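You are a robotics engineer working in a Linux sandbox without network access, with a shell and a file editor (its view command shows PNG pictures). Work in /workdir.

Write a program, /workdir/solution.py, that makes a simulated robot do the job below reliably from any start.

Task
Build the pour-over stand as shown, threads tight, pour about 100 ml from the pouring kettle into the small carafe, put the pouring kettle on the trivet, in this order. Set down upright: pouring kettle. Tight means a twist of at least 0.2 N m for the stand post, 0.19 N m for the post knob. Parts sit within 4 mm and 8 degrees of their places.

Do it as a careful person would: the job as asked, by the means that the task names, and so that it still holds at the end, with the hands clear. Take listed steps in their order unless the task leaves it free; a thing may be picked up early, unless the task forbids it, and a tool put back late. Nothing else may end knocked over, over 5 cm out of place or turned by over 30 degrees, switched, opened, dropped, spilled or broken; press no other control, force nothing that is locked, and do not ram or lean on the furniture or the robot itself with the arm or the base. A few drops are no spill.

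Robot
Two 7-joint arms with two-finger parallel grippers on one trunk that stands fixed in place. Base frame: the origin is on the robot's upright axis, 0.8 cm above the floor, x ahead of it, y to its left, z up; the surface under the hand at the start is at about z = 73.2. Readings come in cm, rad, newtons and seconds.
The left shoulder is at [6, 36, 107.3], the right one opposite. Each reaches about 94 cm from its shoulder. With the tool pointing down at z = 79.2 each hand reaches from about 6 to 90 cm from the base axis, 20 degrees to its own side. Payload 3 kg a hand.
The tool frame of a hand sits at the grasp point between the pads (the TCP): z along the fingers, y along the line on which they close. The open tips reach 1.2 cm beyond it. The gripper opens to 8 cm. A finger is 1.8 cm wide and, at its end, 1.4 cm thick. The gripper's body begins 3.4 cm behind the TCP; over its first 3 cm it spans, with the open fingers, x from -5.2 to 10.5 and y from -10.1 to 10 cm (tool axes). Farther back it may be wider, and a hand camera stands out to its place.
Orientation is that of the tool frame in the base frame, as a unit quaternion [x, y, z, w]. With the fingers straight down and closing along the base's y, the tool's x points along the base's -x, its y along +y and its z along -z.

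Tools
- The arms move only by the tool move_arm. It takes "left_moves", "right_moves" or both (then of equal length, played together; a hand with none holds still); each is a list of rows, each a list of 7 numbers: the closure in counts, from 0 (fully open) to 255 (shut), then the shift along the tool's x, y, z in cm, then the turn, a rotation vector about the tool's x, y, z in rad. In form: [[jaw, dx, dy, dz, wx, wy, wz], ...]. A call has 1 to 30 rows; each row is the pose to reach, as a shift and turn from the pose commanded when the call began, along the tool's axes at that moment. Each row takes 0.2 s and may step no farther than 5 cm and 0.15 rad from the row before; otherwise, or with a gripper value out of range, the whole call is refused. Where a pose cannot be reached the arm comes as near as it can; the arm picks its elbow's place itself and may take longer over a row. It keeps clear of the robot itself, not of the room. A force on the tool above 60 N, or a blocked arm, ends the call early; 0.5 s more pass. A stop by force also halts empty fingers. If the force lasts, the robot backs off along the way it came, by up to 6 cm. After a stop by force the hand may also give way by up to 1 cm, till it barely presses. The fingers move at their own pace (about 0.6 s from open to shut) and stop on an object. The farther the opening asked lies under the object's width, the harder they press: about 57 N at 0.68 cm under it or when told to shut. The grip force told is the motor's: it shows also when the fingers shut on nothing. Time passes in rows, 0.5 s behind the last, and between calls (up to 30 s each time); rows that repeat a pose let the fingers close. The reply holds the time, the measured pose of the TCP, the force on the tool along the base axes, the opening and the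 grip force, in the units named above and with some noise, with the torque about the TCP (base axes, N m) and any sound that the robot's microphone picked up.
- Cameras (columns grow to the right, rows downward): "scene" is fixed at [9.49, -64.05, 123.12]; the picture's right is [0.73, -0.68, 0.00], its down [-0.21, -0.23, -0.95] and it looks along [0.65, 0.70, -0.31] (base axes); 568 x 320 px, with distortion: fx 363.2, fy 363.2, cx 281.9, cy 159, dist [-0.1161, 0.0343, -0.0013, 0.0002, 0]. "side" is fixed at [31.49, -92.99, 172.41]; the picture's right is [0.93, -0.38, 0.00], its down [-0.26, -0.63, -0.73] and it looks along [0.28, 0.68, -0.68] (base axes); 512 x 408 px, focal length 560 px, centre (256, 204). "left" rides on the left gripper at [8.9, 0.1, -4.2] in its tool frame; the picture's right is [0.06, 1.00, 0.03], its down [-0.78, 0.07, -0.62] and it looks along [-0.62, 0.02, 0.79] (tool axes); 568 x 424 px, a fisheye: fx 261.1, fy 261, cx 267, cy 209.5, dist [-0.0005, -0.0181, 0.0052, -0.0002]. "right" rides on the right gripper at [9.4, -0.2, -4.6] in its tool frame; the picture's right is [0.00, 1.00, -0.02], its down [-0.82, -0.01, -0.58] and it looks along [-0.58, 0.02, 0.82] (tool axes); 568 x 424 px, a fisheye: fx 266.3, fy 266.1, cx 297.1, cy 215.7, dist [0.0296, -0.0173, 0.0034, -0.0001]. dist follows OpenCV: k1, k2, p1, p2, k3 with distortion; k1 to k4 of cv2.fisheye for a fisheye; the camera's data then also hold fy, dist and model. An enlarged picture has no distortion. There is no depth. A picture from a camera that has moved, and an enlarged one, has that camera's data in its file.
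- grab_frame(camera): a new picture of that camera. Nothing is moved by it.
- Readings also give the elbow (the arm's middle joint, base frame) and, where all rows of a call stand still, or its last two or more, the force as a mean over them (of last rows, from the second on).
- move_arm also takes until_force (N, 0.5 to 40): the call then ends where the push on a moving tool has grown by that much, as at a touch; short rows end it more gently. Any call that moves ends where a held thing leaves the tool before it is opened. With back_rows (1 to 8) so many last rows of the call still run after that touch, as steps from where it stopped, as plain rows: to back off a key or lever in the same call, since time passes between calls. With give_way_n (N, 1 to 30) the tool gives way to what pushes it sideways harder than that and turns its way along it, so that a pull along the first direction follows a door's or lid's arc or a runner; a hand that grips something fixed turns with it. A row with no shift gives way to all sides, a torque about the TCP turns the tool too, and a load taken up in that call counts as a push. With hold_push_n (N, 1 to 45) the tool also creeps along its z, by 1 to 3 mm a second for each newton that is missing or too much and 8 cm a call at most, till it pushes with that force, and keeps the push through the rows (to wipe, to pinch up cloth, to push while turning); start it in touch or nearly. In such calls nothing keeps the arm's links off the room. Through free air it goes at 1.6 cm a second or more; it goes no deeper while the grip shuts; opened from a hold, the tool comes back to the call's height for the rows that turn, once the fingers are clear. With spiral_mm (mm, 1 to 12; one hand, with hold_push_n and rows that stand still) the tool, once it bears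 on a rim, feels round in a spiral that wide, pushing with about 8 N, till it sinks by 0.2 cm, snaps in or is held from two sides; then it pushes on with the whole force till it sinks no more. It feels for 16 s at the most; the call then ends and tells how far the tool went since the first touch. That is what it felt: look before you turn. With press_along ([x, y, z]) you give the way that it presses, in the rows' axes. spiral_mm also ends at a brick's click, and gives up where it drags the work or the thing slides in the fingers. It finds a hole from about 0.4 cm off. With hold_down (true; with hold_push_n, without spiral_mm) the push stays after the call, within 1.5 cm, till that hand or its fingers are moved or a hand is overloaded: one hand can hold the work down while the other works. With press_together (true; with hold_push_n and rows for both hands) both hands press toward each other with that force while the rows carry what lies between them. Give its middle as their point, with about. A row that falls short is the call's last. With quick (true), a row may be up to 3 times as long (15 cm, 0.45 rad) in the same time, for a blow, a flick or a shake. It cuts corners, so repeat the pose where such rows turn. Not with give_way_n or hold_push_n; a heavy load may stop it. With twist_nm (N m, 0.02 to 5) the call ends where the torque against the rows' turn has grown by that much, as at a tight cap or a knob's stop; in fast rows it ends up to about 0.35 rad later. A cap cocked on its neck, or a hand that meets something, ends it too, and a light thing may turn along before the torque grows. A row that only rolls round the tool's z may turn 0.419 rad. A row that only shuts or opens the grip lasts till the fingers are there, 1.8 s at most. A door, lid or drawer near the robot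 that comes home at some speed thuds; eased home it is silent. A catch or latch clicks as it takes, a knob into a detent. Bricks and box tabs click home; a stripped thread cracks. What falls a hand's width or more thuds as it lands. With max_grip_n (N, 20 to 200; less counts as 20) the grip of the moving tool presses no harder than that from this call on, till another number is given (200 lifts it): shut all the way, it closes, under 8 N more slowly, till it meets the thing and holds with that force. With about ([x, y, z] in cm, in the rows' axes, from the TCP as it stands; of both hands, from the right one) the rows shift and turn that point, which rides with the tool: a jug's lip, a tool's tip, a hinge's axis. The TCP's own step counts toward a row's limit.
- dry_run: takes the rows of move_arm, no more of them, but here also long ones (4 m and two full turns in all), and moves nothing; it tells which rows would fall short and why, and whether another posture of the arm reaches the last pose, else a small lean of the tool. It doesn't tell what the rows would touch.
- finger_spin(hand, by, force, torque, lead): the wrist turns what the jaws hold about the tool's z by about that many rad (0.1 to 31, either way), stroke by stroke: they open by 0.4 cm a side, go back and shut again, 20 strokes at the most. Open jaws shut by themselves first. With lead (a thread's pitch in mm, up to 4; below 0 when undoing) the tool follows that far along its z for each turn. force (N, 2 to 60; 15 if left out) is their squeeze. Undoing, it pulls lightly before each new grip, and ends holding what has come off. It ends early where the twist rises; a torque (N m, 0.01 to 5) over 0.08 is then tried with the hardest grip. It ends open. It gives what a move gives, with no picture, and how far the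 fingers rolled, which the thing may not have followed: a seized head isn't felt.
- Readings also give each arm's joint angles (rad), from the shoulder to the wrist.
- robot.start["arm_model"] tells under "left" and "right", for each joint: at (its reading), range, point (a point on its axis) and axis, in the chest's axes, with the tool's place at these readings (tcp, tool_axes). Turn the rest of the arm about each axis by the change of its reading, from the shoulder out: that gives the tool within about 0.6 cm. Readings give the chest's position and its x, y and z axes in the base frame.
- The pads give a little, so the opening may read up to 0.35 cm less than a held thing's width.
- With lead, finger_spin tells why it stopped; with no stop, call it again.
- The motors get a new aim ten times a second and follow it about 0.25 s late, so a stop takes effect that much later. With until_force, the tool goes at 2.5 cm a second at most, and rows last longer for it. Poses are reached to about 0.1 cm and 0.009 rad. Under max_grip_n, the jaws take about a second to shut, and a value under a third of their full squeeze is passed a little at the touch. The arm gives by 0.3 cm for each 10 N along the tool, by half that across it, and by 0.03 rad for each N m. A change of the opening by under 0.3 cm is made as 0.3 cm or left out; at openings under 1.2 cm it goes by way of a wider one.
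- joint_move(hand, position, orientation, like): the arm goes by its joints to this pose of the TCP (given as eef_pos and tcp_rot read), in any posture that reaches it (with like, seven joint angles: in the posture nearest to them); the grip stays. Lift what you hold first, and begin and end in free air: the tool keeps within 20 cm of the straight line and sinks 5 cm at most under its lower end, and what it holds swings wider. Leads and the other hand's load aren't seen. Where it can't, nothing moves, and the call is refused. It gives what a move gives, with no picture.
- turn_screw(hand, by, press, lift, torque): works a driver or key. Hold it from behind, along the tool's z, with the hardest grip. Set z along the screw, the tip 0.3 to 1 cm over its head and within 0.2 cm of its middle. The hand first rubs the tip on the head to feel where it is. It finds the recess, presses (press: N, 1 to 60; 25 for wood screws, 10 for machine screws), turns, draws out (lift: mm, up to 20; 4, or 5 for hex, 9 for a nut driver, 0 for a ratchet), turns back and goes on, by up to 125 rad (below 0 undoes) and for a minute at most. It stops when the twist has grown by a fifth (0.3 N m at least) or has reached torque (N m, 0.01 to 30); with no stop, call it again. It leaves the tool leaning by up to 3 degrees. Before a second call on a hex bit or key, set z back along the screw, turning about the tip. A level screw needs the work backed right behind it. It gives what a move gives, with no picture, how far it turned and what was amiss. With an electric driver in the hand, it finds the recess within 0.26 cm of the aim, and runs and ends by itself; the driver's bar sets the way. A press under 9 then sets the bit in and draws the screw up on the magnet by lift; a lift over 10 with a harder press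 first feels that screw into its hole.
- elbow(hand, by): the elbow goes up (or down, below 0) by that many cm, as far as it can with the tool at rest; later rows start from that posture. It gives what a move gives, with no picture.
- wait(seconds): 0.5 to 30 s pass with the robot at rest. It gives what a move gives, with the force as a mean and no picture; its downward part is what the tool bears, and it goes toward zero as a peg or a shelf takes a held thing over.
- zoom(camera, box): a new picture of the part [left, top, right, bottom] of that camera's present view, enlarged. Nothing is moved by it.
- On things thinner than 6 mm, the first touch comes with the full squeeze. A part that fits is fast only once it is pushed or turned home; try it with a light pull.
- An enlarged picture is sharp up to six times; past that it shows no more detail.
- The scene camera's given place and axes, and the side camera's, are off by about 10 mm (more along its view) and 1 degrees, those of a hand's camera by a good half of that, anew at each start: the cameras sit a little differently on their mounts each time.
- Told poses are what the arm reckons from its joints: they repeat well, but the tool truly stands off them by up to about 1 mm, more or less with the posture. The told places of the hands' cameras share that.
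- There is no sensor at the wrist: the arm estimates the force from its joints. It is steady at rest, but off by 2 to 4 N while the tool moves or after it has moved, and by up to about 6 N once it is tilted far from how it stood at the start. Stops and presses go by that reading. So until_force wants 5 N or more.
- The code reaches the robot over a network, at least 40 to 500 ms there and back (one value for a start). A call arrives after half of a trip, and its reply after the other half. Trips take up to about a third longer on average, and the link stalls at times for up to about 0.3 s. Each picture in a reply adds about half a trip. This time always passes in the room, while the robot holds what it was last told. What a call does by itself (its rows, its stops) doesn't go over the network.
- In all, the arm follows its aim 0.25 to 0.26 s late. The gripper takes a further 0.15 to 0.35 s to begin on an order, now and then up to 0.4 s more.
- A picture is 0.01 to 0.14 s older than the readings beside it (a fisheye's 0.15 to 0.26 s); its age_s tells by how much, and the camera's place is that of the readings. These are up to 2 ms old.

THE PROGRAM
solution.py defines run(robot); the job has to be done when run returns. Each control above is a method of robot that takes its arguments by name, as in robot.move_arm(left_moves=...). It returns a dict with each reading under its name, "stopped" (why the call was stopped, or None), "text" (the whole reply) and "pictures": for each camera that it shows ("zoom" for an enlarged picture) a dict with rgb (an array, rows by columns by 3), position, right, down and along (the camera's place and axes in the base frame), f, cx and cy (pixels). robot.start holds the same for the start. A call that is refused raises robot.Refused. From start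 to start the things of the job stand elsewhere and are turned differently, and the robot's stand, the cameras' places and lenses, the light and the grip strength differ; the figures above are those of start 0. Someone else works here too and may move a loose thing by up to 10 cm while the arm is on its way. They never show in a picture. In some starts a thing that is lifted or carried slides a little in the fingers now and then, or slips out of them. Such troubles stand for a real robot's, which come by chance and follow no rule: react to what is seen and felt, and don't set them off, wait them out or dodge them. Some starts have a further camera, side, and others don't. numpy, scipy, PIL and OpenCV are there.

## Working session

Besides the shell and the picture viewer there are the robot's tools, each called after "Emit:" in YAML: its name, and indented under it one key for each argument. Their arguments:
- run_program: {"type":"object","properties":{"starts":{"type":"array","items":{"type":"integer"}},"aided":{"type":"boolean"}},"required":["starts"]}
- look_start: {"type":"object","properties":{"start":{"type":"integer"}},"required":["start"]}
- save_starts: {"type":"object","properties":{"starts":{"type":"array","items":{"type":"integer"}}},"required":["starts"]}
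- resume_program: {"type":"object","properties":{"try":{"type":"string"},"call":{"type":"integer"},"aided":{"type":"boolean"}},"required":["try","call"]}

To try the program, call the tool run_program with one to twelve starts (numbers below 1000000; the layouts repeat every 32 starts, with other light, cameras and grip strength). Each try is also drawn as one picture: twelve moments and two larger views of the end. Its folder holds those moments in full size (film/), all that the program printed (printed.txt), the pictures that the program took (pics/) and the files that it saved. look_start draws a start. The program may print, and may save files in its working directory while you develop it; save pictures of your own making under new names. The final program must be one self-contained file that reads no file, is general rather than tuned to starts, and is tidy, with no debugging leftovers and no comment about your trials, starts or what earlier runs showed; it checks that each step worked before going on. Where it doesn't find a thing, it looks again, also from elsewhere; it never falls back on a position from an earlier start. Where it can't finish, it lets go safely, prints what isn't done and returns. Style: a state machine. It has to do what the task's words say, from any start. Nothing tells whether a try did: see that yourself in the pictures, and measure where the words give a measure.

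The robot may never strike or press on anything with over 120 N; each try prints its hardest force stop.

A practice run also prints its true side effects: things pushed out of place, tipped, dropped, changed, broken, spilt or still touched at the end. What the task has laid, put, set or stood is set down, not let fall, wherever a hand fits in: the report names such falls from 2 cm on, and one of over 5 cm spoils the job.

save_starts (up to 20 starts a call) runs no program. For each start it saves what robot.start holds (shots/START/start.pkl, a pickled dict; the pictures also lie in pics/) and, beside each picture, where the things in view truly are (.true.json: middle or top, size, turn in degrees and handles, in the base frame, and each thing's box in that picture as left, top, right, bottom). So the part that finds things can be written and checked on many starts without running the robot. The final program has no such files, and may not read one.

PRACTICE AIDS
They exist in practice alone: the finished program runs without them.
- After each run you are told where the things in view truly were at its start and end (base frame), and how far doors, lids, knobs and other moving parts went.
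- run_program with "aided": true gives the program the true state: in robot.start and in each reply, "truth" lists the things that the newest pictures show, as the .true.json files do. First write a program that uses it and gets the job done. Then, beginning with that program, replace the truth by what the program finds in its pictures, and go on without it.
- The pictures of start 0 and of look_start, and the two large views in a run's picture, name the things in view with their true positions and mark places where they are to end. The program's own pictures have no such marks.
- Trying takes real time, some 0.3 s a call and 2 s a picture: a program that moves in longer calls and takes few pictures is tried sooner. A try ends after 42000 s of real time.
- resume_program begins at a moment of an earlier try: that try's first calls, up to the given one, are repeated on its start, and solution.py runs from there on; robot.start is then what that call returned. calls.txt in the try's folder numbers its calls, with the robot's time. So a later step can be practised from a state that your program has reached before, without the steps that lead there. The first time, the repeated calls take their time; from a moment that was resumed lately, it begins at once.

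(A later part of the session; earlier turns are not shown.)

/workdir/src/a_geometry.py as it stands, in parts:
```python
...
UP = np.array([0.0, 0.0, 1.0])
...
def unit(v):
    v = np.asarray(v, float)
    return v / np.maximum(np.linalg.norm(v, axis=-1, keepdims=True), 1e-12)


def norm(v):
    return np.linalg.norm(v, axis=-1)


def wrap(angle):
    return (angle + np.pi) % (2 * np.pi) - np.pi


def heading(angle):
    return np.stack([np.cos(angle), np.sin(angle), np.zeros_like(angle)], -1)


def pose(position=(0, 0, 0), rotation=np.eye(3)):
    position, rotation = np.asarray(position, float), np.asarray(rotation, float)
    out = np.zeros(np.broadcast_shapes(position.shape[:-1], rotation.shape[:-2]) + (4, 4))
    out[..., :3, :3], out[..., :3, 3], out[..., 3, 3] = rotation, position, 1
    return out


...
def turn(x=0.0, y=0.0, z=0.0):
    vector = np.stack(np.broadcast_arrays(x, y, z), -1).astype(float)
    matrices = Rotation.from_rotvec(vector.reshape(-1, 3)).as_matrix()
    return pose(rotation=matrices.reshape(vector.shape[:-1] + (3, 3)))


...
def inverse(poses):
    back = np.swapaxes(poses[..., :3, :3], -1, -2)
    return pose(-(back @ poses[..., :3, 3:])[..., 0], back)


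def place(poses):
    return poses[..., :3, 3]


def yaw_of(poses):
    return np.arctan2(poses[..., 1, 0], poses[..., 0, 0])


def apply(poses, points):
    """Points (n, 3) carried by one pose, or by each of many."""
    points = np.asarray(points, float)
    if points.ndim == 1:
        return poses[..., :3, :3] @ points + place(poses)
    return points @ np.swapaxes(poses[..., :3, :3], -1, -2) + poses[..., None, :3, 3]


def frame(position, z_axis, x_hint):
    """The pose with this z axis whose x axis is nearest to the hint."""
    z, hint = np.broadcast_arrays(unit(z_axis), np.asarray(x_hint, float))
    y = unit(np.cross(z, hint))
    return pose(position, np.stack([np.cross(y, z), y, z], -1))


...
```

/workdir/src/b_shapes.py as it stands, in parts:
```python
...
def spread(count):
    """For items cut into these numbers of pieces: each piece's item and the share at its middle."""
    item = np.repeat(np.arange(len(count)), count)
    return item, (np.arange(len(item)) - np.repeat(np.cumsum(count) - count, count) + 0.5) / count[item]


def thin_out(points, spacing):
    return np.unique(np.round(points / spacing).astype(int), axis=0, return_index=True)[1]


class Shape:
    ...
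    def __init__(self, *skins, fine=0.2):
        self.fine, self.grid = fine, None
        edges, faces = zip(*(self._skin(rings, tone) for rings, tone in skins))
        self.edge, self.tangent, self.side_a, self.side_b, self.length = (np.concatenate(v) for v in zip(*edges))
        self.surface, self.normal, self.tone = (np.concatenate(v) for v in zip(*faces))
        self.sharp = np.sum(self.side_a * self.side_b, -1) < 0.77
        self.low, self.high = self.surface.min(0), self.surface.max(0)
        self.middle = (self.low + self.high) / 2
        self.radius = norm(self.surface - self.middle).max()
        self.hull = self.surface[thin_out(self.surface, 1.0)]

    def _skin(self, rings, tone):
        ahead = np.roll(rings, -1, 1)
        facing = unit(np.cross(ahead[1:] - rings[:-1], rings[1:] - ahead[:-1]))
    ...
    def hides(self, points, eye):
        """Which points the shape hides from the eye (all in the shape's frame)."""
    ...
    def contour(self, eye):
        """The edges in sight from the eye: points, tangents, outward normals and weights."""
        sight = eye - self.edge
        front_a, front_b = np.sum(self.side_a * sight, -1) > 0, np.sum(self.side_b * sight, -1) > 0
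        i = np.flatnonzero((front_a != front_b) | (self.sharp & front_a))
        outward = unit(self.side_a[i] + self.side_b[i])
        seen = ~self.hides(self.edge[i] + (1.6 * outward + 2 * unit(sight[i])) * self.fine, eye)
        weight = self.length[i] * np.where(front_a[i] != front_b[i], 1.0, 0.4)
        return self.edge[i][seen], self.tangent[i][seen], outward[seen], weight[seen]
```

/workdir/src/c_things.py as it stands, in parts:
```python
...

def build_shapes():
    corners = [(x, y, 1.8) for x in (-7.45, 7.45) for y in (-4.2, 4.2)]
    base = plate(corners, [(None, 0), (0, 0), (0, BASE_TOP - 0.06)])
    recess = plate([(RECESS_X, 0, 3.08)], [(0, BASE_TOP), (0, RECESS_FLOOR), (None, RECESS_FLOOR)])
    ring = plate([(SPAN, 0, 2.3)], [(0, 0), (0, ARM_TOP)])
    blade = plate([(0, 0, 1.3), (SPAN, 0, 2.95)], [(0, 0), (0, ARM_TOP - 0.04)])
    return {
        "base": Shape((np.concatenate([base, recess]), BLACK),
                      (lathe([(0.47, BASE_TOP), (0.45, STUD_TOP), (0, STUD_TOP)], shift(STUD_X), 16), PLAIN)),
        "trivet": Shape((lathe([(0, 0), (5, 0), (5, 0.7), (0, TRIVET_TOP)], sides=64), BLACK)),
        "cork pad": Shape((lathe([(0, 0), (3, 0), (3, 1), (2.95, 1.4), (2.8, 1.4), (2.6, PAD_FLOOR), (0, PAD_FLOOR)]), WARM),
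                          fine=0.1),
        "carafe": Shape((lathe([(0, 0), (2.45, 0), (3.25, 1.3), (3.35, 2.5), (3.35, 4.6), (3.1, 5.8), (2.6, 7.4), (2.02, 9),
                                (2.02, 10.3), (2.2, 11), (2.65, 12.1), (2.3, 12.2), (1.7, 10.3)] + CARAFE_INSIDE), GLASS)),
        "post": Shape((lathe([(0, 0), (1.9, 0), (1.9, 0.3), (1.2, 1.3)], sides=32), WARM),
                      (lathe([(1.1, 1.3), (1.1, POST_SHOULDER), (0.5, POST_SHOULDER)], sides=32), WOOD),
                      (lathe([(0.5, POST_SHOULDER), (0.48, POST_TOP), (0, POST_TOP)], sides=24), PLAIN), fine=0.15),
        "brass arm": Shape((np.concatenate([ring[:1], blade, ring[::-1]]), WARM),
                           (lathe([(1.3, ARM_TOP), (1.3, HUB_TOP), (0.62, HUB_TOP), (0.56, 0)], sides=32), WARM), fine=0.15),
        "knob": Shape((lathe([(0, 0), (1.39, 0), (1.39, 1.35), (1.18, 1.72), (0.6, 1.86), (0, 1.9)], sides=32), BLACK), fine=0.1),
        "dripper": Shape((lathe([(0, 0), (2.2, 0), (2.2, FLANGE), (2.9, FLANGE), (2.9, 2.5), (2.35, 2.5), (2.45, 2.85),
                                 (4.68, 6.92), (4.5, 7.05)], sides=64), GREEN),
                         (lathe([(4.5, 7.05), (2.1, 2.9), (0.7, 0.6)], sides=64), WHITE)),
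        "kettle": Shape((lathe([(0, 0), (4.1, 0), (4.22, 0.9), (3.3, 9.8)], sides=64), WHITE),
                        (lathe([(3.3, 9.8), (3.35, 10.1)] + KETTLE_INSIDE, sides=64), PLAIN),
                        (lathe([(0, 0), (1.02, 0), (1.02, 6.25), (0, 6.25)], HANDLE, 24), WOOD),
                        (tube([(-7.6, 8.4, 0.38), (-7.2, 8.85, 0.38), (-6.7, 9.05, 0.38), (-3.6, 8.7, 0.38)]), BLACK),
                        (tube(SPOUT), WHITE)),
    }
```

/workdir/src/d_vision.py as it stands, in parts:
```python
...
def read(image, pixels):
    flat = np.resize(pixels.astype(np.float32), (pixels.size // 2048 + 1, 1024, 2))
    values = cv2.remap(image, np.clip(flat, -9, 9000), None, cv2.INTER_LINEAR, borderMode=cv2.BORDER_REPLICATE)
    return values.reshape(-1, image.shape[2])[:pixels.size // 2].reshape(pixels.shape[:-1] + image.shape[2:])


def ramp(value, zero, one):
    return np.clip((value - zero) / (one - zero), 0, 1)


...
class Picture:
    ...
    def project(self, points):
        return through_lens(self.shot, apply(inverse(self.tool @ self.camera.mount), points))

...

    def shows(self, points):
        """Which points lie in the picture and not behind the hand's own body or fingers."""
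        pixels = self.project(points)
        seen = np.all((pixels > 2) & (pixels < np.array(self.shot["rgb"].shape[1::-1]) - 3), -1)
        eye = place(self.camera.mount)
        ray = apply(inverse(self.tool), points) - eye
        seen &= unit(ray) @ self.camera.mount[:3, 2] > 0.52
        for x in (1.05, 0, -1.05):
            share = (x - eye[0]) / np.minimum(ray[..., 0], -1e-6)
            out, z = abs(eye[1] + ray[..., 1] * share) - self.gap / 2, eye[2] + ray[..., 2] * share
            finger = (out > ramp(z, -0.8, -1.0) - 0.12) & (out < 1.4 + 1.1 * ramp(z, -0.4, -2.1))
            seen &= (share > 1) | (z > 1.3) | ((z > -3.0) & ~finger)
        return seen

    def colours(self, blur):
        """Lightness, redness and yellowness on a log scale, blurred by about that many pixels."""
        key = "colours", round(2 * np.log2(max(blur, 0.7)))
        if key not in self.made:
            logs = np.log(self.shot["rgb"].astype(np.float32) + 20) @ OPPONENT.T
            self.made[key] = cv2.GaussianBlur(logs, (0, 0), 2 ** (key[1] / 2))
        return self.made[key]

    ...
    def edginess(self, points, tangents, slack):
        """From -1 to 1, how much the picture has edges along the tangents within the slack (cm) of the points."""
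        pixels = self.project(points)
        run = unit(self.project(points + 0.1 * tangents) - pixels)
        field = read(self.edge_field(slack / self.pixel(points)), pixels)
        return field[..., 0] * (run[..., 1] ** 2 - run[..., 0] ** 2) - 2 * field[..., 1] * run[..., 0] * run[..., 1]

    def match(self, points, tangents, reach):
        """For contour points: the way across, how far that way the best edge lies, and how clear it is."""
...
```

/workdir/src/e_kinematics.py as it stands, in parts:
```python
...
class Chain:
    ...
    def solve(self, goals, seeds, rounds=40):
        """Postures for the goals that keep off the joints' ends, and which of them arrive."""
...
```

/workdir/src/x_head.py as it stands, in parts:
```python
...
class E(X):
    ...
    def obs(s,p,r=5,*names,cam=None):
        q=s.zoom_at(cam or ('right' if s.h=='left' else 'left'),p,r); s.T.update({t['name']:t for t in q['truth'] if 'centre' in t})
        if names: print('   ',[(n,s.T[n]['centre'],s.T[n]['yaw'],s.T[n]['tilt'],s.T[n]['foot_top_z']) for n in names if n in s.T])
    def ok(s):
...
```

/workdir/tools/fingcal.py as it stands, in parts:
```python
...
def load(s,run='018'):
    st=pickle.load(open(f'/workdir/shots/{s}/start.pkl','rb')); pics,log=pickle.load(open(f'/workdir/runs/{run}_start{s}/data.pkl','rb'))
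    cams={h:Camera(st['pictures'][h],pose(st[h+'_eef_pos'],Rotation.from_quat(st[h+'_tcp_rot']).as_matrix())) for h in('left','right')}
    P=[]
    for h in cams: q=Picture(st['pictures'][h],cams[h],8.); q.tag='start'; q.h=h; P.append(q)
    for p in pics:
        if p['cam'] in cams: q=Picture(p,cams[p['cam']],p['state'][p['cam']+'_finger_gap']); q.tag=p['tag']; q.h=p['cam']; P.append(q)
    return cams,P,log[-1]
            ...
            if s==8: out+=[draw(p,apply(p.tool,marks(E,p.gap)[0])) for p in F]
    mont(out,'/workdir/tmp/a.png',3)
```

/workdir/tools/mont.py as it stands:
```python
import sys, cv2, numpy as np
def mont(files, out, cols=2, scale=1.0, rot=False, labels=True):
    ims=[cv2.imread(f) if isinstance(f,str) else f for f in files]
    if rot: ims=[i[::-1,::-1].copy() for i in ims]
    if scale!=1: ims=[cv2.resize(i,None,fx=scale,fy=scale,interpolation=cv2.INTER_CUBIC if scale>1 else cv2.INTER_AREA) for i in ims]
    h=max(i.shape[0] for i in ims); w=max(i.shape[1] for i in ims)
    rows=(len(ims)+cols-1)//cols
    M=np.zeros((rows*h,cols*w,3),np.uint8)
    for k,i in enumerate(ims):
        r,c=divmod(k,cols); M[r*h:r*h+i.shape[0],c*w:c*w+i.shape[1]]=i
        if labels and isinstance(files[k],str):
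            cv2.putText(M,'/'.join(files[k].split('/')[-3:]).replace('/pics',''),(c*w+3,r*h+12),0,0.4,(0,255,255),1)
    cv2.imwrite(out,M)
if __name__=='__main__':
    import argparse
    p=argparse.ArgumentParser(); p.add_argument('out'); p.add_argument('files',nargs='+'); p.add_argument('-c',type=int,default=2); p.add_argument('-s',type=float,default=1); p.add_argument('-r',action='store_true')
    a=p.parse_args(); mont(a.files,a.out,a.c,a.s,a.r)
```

```bash
cd /workdir
python - <<'EOF'
s=open('src/b_shapes.py').read()
s=s.replace('''        return self.edge[i][seen], self.tangent[i][seen], outward[seen], weight[seen]
''','''        return self.edge[i][seen], self.tangent[i][seen], weight[seen]

    def patches(self, eye):
        """Points of the surface that face the eye, and their tones."""
        i = self.samples[np.sum(self.normal[self.samples] * unit(eye - self.surface[self.samples]), -1) > 0.45]
        i = i[~self.hides(self.surface[i] + 2.5 * self.fine * self.normal[i], eye)]
        return self.surface[i], self.tone[i]


class Wire:
    """A thing known by a few straight edges only."""

    def __init__(self, segments, spacing):
        start, end = np.swapaxes(np.array(segments, float), 0, 1)
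        i, share = spread(np.ceil(norm(end - start) / spacing).astype(int))
        self.edges = start[i] + (end - start)[i] * share[:, None], unit(end - start)[i], np.full(len(i), spacing)
        self.hull = self.edges[0]
        self.middle = self.hull.mean(0)

    def contour(self, eye):
        return self.edges

    def patches(self, eye):
        return np.zeros((0, 3)), np.zeros(0, int)
''').replace("points, tangents, outward normals and weights","points, tangents and weights")
s=s.replace('''        self.hull = self.surface[thin_out(self.surface, 1.0)]
''','''        self.hull = self.surface[thin_out(self.surface, 1.0)]
        samples = thin_out(self.surface, 5 * fine)
        self.samples = samples[self.tone[samples] > 0]
''')
open('src/b_shapes.py','w').write(s)
s=open('src/c_things.py').read()
s=s.replace('''

def build_shapes''','''FINGER_EDGES = np.array([[(0.873, 0.943, -0.35), (0.873, 0.943, 0.85)], [(0.883, 1.432, -0.35), (0.883, 1.432, 0.8)],
                         [(0.712, 0.3, 1.215), (0.712, 1.2, 1.215)], [(-0.813, 0.2, -0.455), (-0.813, 0.75, -0.455)],
                         [(0.975, 1.644, -0.7), (0.975, 2.487, -2.0)], [(1.038, 2.526, -2.3), (1.038, 2.526, -3.1)],
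                         [(-0.942, 0.889, -0.6), (-0.942, 1.369, -1.5)], [(1.405, -1.0, -3.321), (1.405, 0.8, -3.321)]])


def finger_wire(gap):
    """The edges of the fingers and the palm that the hand's camera sees, in the tool's frame."""
    one = FINGER_EDGES + [0, gap / 2, 0]
    return Wire(np.concatenate([one, one * [1, -1, 1]]), 0.15)


def build_shapes''')
s=s.replace('''    return {
''','''    return {
        "room": Wire([[(0, -70, 0), (0, 0, 0)], [(0, 0, 0), (45, 0, 0)], [(8, 4.9, 16.9), (45, 4.9, 16.9)],
                      [(8, 4.9, 16.9), (8, 30, 16.9)]], 1.0),
        "leaflet": Wire([[(0, -21, 0.2), (0, 21, 0.2)], [(0, 21, 0.2), (14, 21, 26.4)], [(0, -21, 0.2), (14, -21, 26.4)],
                         [(14, -21, 26.4), (14, 21, 26.4)]], 1.0),
''')
open('src/c_things.py','w').write(s)
s=open('src/d_vision.py').read()
s=s.replace('''    def shows(self, points):
        """Which points lie in the picture and not behind the hand's own body or fingers."""
        pixels = self.project(points)
        seen = np.all((pixels > 2) & (pixels < np.array(self.shot["rgb"].shape[1::-1]) - 3), -1)
        eye = place(self.camera.mount)
        ray = apply(inverse(self.tool), points) - eye
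        seen &= unit(ray) @ self.camera.mount[:3, 2] > 0.52
''','''    def holds(self, points):
        pixels = self.project(points)
        return np.all((pixels > 2) & (pixels < np.array(self.shot["rgb"].shape[1::-1]) - 3), -1)

    def shows(self, points):
        """Which points lie in the picture and not behind the hand's own body or fingers."""
        eye = place(self.camera.mount)
        ray = apply(inverse(self.tool), points) - eye
        seen = self.holds(points) & (unit(ray) @ self.camera.mount[:3, 2] > 0.52)
''')
s+='''
    def tones(self, points):
        """From 0 to 1, how much the colour at each point is of each tone."""
        light, red, yellow = np.moveaxis(read(self.colours(0.12 / self.pixel(points)), self.project(points)), -1, 0)
        table = self.camera.table_colour
        light, pale = light - table[0], ramp(yellow / table[2], 0.8, 0.55)
        return np.stack([0 * light, ramp(light, 0.0, -0.25) * pale, ramp(light, -0.25, 0.1) * pale,
                         ramp(light, -0.05, -0.3) * ramp(red - table[1], -0.05, 0.05) * ramp(yellow / table[2], 0.25, 0.45),
                         ramp(light, -0.7, -0.4) * (1 - pale), ramp(red, 0.02, -0.1),
                         ramp(yellow / table[2], 0.97, 0.85) * ramp(light, -0.6, -0.35) * ramp(light, 0.35, 0.2)], -1)


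# ---------------------------------------------------------------- fitting shapes to pictures

def in_sight(picture, points, covers):
    seen = picture.shows(points)
    for shape, at in covers:
        back = inverse(at)
        seen[seen] = ~shape.hides(apply(back, points[seen] + 0.7 * unit(picture.eye - points[seen])), apply(back, picture.eye))
    return seen


def sight_edges(picture, shape, at, reach, covers):
    """The shape's contour points in sight, with the way across, the offset and clarity of their edges, and weights."""
    points, tangents, weight = shape.contour(apply(inverse(at), picture.eye))
    points, tangents = apply(at, points), tangents @ at[:3, :3].T
    weight = weight * norm(np.cross(unit(points - picture.eye), tangents))
    seen = in_sight(picture, points, covers)
    if seen.sum() < 8:
        return None
    return points[seen], *picture.match(points[seen], tangents[seen], reach), weight[seen]


def levers(points, across, axes):
    """How a small shift and turn in the given frame moves the points across their edges."""
    points, across = apply(inverse(axes), points), across @ axes[:3, :3]
    return np.concatenate([across, np.cross(points, across)], -1)


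def nudge(change):
    return pose(change[:3]) @ turn(*change[3:])


def robust_solve(rows, spread_of, so_far):
    """The change that best explains the (levers, offsets, weights, tolerance) rows, within the given spreads."""
    lever, offset, weight, tolerance = (np.concatenate(v) for v in zip(*rows))
    stiffness, change = 1 / np.maximum(spread_of, 1e-5) ** 2, np.zeros(len(so_far))
    for widen in (2, 1.5, 1, 1, 1):
        trust = weight / (1 + ((offset - lever @ change) / (widen * tolerance)) ** 2) ** 2
        change = np.linalg.solve(lever.T @ (lever * trust[:, None]) + np.diag(stiffness),
                                 lever.T @ (trust * offset) - stiffness * so_far)
    return change


def fit(shape, at, pictures, freedom, covers=(), axes=None, reaches=(0.8, 0.4, 0.2, 0.12)):
    """The pose near the given one whose contours best meet the pictures' edges; freedom is its spread in the axes."""
    axes, moved = pose(apply(at, shape.middle)) if axes is None else axes, np.zeros(6)
    relative = inverse(axes) @ at
    for reach in reaches:
        rows = []
        for picture in pictures:
            if edges := sight_edges(picture, shape, axes @ relative, reach, covers):
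                points, across, offset, clarity, weight = edges
                pixel = picture.pixel(points)
                rows.append((levers(points, across, axes), offset, weight * clarity / (0.1 + pixel) ** 2,
                             np.full(len(points), max(0.5 * reach, pixel))))
        if rows:
            change = robust_solve(rows, np.array(freedom), moved)
            axes, moved = axes @ nudge(change), moved + change
    return axes @ relative


def support(shape, at, pictures, covers=()):
    """The shares of the shape's contours and of its tones that the pictures bear out, or None if it is out of sight."""
    met, whole, toned = 0, 0, []
    for picture in pictures:
        if edges := sight_edges(picture, shape, at, 0.2, covers):
            points, _, offset, clarity, weight = edges
            met += weight @ (ramp(clarity, 0.15, 0.65) * ramp(abs(offset) - picture.pixel(points), 0.14, 0.04))
            whole += weight.sum()
            points, tones = shape.patches(apply(inverse(at), picture.eye))
            points = apply(at, points)
            seen = in_sight(picture, points, covers)
            if seen.any():
                toned.extend(picture.tones(points[seen])[np.arange(seen.sum()), tones[seen]])
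    return (met / whole, np.mean(toned or 1)) if whole else None


def calibrate(finger_pictures, shape=None, at=None, pictures=()):
    """Sets the cameras' mounts by the look of their own fingers and of one thing, and gives that thing's pose."""
    cameras = list(dict.fromkeys(picture.camera for picture in finger_pictures))
    spreads = np.concatenate([[1, 1, 1, 0.02, 0.02, 0.02] * len(cameras), [3, 3, 3, 0, 0, 0.2]])

    def row(picture, points, across, offset, weight, tolerance, of_thing=0):
        lever, first = np.zeros((len(points), len(spreads))), 6 * cameras.index(picture.camera)
        lever[:, first:first + 6], lever[:, -6:] = -levers(points, across, picture.tool), of_thing
        return lever, offset, weight, np.full(len(points), tolerance)

    for reach in (0.2, 0.15, 0.1, 0.07, 0.07):
        rows = []
        for picture in finger_pictures:
            points, tangents, _ = finger_wire(picture.gap).edges
            points, tangents = apply(picture.tool, points), tangents @ picture.tool[:3, :3].T
            across, offset, clarity = picture.match(points, tangents, reach)
            rows.append(row(picture, points, across, offset, clarity * picture.holds(points) / 0.03 ** 2, 0.5 * reach))
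        for picture in pictures:
            if edges := sight_edges(picture, shape, at, 4 * reach, ()):
                points, across, offset, clarity, weight = edges
                rows.append(row(picture, points, across, offset, weight * clarity / 0.3 ** 2, 2 * reach,
                                levers(points, across, at)))
        change = robust_solve(rows, spreads, 0 * spreads).reshape(-1, 6)
        for camera, its_change in zip(cameras, change):
            camera.mount = nudge(its_change) @ camera.mount
        at = at if shape is None else at @ nudge(change[-1])
    return at


def rough_mount(finger_pictures):
    """Shifts a camera's mount till its fingers lie about where its pictures show them."""
    shifts = np.mgrid[-1.5:1.6:0.25, -1.2:1.3:0.12, -1.5:1.6:0.12].reshape(3, -1).T
    score = 0
    for picture in finger_pictures:
        points, tangents, _ = (v[::3] for v in finger_wire(picture.gap).edges)
        held = picture.holds(apply(picture.tool, points))
        score += picture.edginess(apply(picture.tool, points[held] - shifts[:, None]),
                                  tangents[held] @ picture.tool[:3, :3].T, 0.14).sum(1)
    camera = finger_pictures[0].camera
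    camera.mount = pose(shifts[np.argmax(score)]) @ camera.mount


class Sweep:
    """Looks for shapes all over a part of the table, by maps of edges and tones at each height."""

    def __init__(self, pictures, low, high, floor, step=0.4, slack=0.5):
        self.pictures, self.step, self.slack, self.levels = pictures, step, slack, {}
        self.grid = np.moveaxis(np.mgrid[low[0]:high[0]:step, low[1]:high[1]:step, floor:floor + 1:2][..., 0], 0, -1)

    def level(self, height):
        if height not in self.levels:
            points, total, count = self.grid + UP * height, np.zeros(self.grid.shape[:2] + (9,)), 0.3
            for picture in self.pictures:
                seen = picture.shows(points)
                if seen.any():
                    ways = [picture.edginess(points[seen], heading(k * np.pi / 4), self.slack) for k in range(4)]
                    total[seen] += np.c_[(ways[0] - ways[2]) / 2, (ways[1] - ways[3]) / 2, picture.tones(points[seen])]
                    count += seen[..., None]
            self.levels[height] = np.moveaxis(total / count, -1, 0).astype(np.float32)
        return self.levels[height]

    def _gather(self, points, channels, weights):
        total = np.zeros(self.grid.shape[:2], np.float32)
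        for point, channel, weight in zip(points, channels, weights):
            i, j = np.round(point[:2] / self.step).astype(int)
            source = self.level(round(point[2]))[channel, max(i, 0):i if i < 0 else None, max(j, 0):j if j < 0 else None]
            total[max(-i, 0):-i if i > 0 else None, max(-j, 0):-j if j > 0 else None] += np.float32(weight) * source
        return total

    def find(self, shape, rest, yaws, count):
        """The likeliest poses of a shape that lies as in the rest pose, turned by one of the yaws."""
        above = apply(inverse(rest), UP * 300)
        points, tangents, weight = shape.contour(above)
        some = np.searchsorted(np.cumsum(weight), (np.arange(70) + 0.5) / 70 * weight.sum())
        spots, tones = shape.patches(above)
        few = slice(None, None, len(spots) // 30 + 1)
        scores = []
        for at in turn(z=yaws) @ rest:
            run = tangents[some] @ at[:3, :3].T
            score = self._gather(np.tile(apply(at, points[some]), (2, 1)), np.repeat([0, 1], 70),
                                 np.r_[run[:, 0] ** 2 - run[:, 1] ** 2, 2 * run[:, 0] * run[:, 1]] / 70)
            if len(spots):
                score *= 0.3 + self._gather(apply(at, spots[few]), tones[few] + 2, np.ones(30)) / len(spots[few])
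            scores.append(score)
        scores = np.array(scores)
        best = np.argpartition(-scores, 2000, None)[:2000]
        found = []
        for k, i, j in zip(*np.unravel_index(best[np.argsort(-scores.flat[best])], scores.shape)):
            if len(found) < count and all(norm(self.grid[i, j] - p) > 2 or abs(wrap(yaws[k] - y)) > 0.6 for p, y in found):
                found.append((self.grid[i, j], yaws[k]))
        return [pose(p) @ turn(z=y) @ rest for p, y in found]
'''
open('src/d_vision.py','w').write(s)
EOF
cat > tools/vlib.py <<'EOF'
import sys,pickle,glob,time; sys.path.insert(0,'/workdir/src'); sys.path.insert(0,'/workdir/tools')
from d_vision import *
from mont import mont
from fingcal import load
def draw(p,pts,col=(0,0,255),im=None):
    im=p.shot['rgb'][...,::-1].copy() if im is None else im
    for u in p.project(pts):
        if np.all(abs(u)<2000): cv2.circle(im,tuple(int(round(v*8)) for v in u),3,col,-1,cv2.LINE_AA,3)
    return im
def overlay(p,items,im=None):
    im=p.shot['rgb'][...,::-1].copy() if im is None else im
    for sh,at in items:
        X=apply(at,sh.contour(apply(inverse(at),p.eye))[0]); draw(p,X[p.shows(X)],(255,0,255),im)
    return im
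NAMES={'cork pad':'cork pad','carafe':'small carafe','brass arm':'brass arm','dripper':'cone dripper','post':'stand post','knob':'post knob','kettle':'pouring kettle','trivet':'trivet','base':'stand base'}
def terr(name,sh,at,T):
    t=T.get(NAMES.get(name))
    if not t: return np.zeros(3)
    c=np.array(t['centre']) if 'centre' in t else np.array(t['top'])-[0,0,.37]
    return apply(at,sh.middle)-c
EOF
cat > tools/vis1.py <<'EOF'
from vlib import *
t=time.time(); S=build_shapes(); print('shapes',time.time()-t,{n:(len(s.edge),len(s.surface),len(s.hull)) for n,s in S.items() if hasattr(s,'edge')})
R={}; ims=[]
for s in range(12):
    cams,P,T=load(s); t=time.time()
    for h,c in cams.items():
        rough_mount([p for p in P if p.tag=='fing' and p.h==h])
    F=[p for p in P if p.tag=='fing']; calibrate(F)
    for p in P[:2]:
        g=np.mgrid[62:90,-30:12,74:75].reshape(3,-1).T*1.; col=read(p.colours(1),p.project(g[p.shows(g)])); p.camera.table_colour=np.median(col[col[:,2]>np.median(col[:,2])],0)
    sw=Sweep(P[:2],(45,-50),(100,45),74,.8,1.2); c=sw.find(S['base'],np.eye(4),np.arange(48)*np.pi/24,4)
    c=[fit(S['base'],a,P[:2],(2,2,1,0,0,.2),reaches=(1.5,.8,.4)) for a in c]; sp=[support(S['base'],a,P[:2]) for a in c]; b=c[np.argmax([a*b for a,b in sp])]
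    V=[p for p in P if p.tag=='survey']; t1=time.time()-t
    b=calibrate(F,S['base'],b,V); z=b[2,3]; sp2=[support(S['base'],b@turn(z=a),V) for a in(0,np.pi)]
    sw=Sweep(P[:2]+V,(30,-80),(130,95),z,.8,1.0)
    o={}
    for n in('room','leaflet'):
        c=[fit(S[n],a,P[:2]+V,(3,3,0,0,0,.1),reaches=(2,1,.5,.3)) for a in sw.find(S[n],np.eye(4),np.radians(np.arange(-30,31,2.)),3)]; q=[(support(S[n],a,P[:2]+V) or [0])[0] for a in c]; o[n]=c[np.argmax(q)]; o[n+'q']=np.round(q,2)
    L=inverse(o['room'])@o['leaflet']; B=inverse(o['room'])@b
    print(s,'dz %.2f'%(z-T['cork pad']['foot_top_z'][0]),np.round(sp,2)[:,0],np.round(sp2,2).tolist(),o['roomq'],o['leafletq'],'room',np.round(place(o['room'])[:2],1),round(np.degrees(yaw_of(o['room']))),'L',np.round(place(L)[:2],1),round(np.degrees(yaw_of(L))),'B',np.round(place(B)[:2],1),round(np.degrees(yaw_of(B))),'%.1f %.1f'%(t1,time.time()-t))
    R[s]=({h:(c.mount,c.table_colour) for h,c in cams.items()},b,o); ims.append(overlay(P[0],[(S['base'],b),(S['room'],o['room']),(S['leaflet'],o['leaflet'])]))
pickle.dump(R,open('/workdir/data/vis1.pkl','wb')); mont(ims,'/workdir/tmp/a.png',4,.85)
EOF
python tools/vis1.py
```

```text
shapes 0.2195417881011963 {'base': (5762, 43716, 580), 'trivet': (2624, 11776, 194), 'cork pad': (3216, 21024, 90), 'carafe': (6480, 28944, 349), 'post': (3272, 17456, 157), 'brass arm': (4310, 27776, 145), 'knob': (1184, 6336, 26), 'dripper': (5120, 20800, 301), 'kettle': (9259, 41899, 514)}
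0 dz -0.12 [0.86 0.72 0.43 0.86] [[0.87, 0.96], [0.68, 0.96]] [0.88 0.88 0.7 ] [0.87 0.87 0.87] room [53.1 30.5] 1 L [ 41.2 -43.7] -5 B [ 20.9 -33.5] -44 0.8 4.7
1 dz -0.18 [0.82 0.7  0.52 0.44] [[0.87, 0.99], [0.71, 0.98]] [0.87 0.61 0.87] [0.83 0.83 0.82] room [56.1 40.4] 8 L [ 40.8 -28.9] -3 B [ 20.3 -32.9] -58 0.8 4.3
2 dz -0.31 [0.84 0.74 0.39 0.43] [[0.88, 1.0], [0.68, 1.0]] [0.77 0.57 0.77] [0.88 0.88 0.39] room [54.4 31.6] -4 L [ 42.  -27.2] 7 B [ 20.1 -35.4] -90 0.6 4.2
3 dz -0.42 [0.79 0.72 0.79 0.57] [[0.89, 1.0], [0.67, 1.0]] [0.75 0.56 0.54] [0.87 0.87 0.38] room [48.8 45.4] 8 L [ 39.6 -35. ] 0 B [ 20.4 -34.1] -87 0.6 4.1
4 dz -0.16 [0.82 0.75 0.67 0.47] [[0.95, 1.0], [0.76, 1.0]] [0.84 0.84 0.58] [0.91 0.91 0.91] room [60.9 35. ] -9 L [ 40.5 -34. ] 17 B [ 20.9 -34.6] -87 0.6 4.0
5 dz -0.29 [0.82 0.74 0.74 0.82] [[0.91, 1.0], [0.75, 1.0]] [0.84 0.84 0.58] [0.91 0.91 0.49] room [51. 39.] 1 L [ 41.4 -24.7] -5 B [ 19.8 -34.6] -79 0.6 4.1
6 dz -0.25 [0.81 0.72 0.57 0.81] [[0.94, 1.0], [0.73, 1.0]] [0.85 0.61 0.85] [0.94 0.94 0.94] room [56.7 34. ] -2 L [ 41.  -39.9] 3 B [ 20.6 -34. ] -87 0.7 4.4
7 dz -0.31 [0.66 0.59 0.66 0.55] [[0.94, 1.0], [0.71, 1.0]] [0.79 0.54 0.52] [0.9  0.9  0.38] room [46.3 35. ] 10 L [ 39.5 -35. ] 0 B [ 19.9 -33.6] -71 0.7 4.5
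8 dz -0.38 [0.82 0.73 0.57 0.76] [[0.95, 1.0], [0.74, 1.0]] [0.83 0.83 0.55] [0.81 0.57 0.8 ] room [61.3 13.1] -15 L [ 40.3 -24. ] -7 B [ 21.2 -34.2] -112 0.7 4.3
9 dz -0.34 [0.74 0.68 0.67 0.44] [[0.9, 1.0], [0.7, 1.0]] [0.77 0.77 0.53] [0.88 0.88 0.88] room [58.6 16.5] -11 L [ 39.7 -44.4] -3 B [ 21.  -34.2] -106 0.7 4.6
10 dz -0.12 [0.79 0.71 0.7  0.61] [[0.93, 1.0], [0.69, 1.0]] [0.79 0.6  0.67] [0.9  0.9  0.49] room [44.9 46.3] 14 L [ 40.7 -42.7] 5 B [ 20.5 -34.7] -84 0.8 4.8
11 dz -0.24 [0.81 0.73 0.73 0.81] [[0.94, 1.0], [0.71, 1.0]] [0.76 0.76 0.57] [0.92 0.92 0.49] room [45.6 48.4] 9 L [ 39.4 -34.9] 0 B [ 20.  -34.7] -87 0.8 5.0
```

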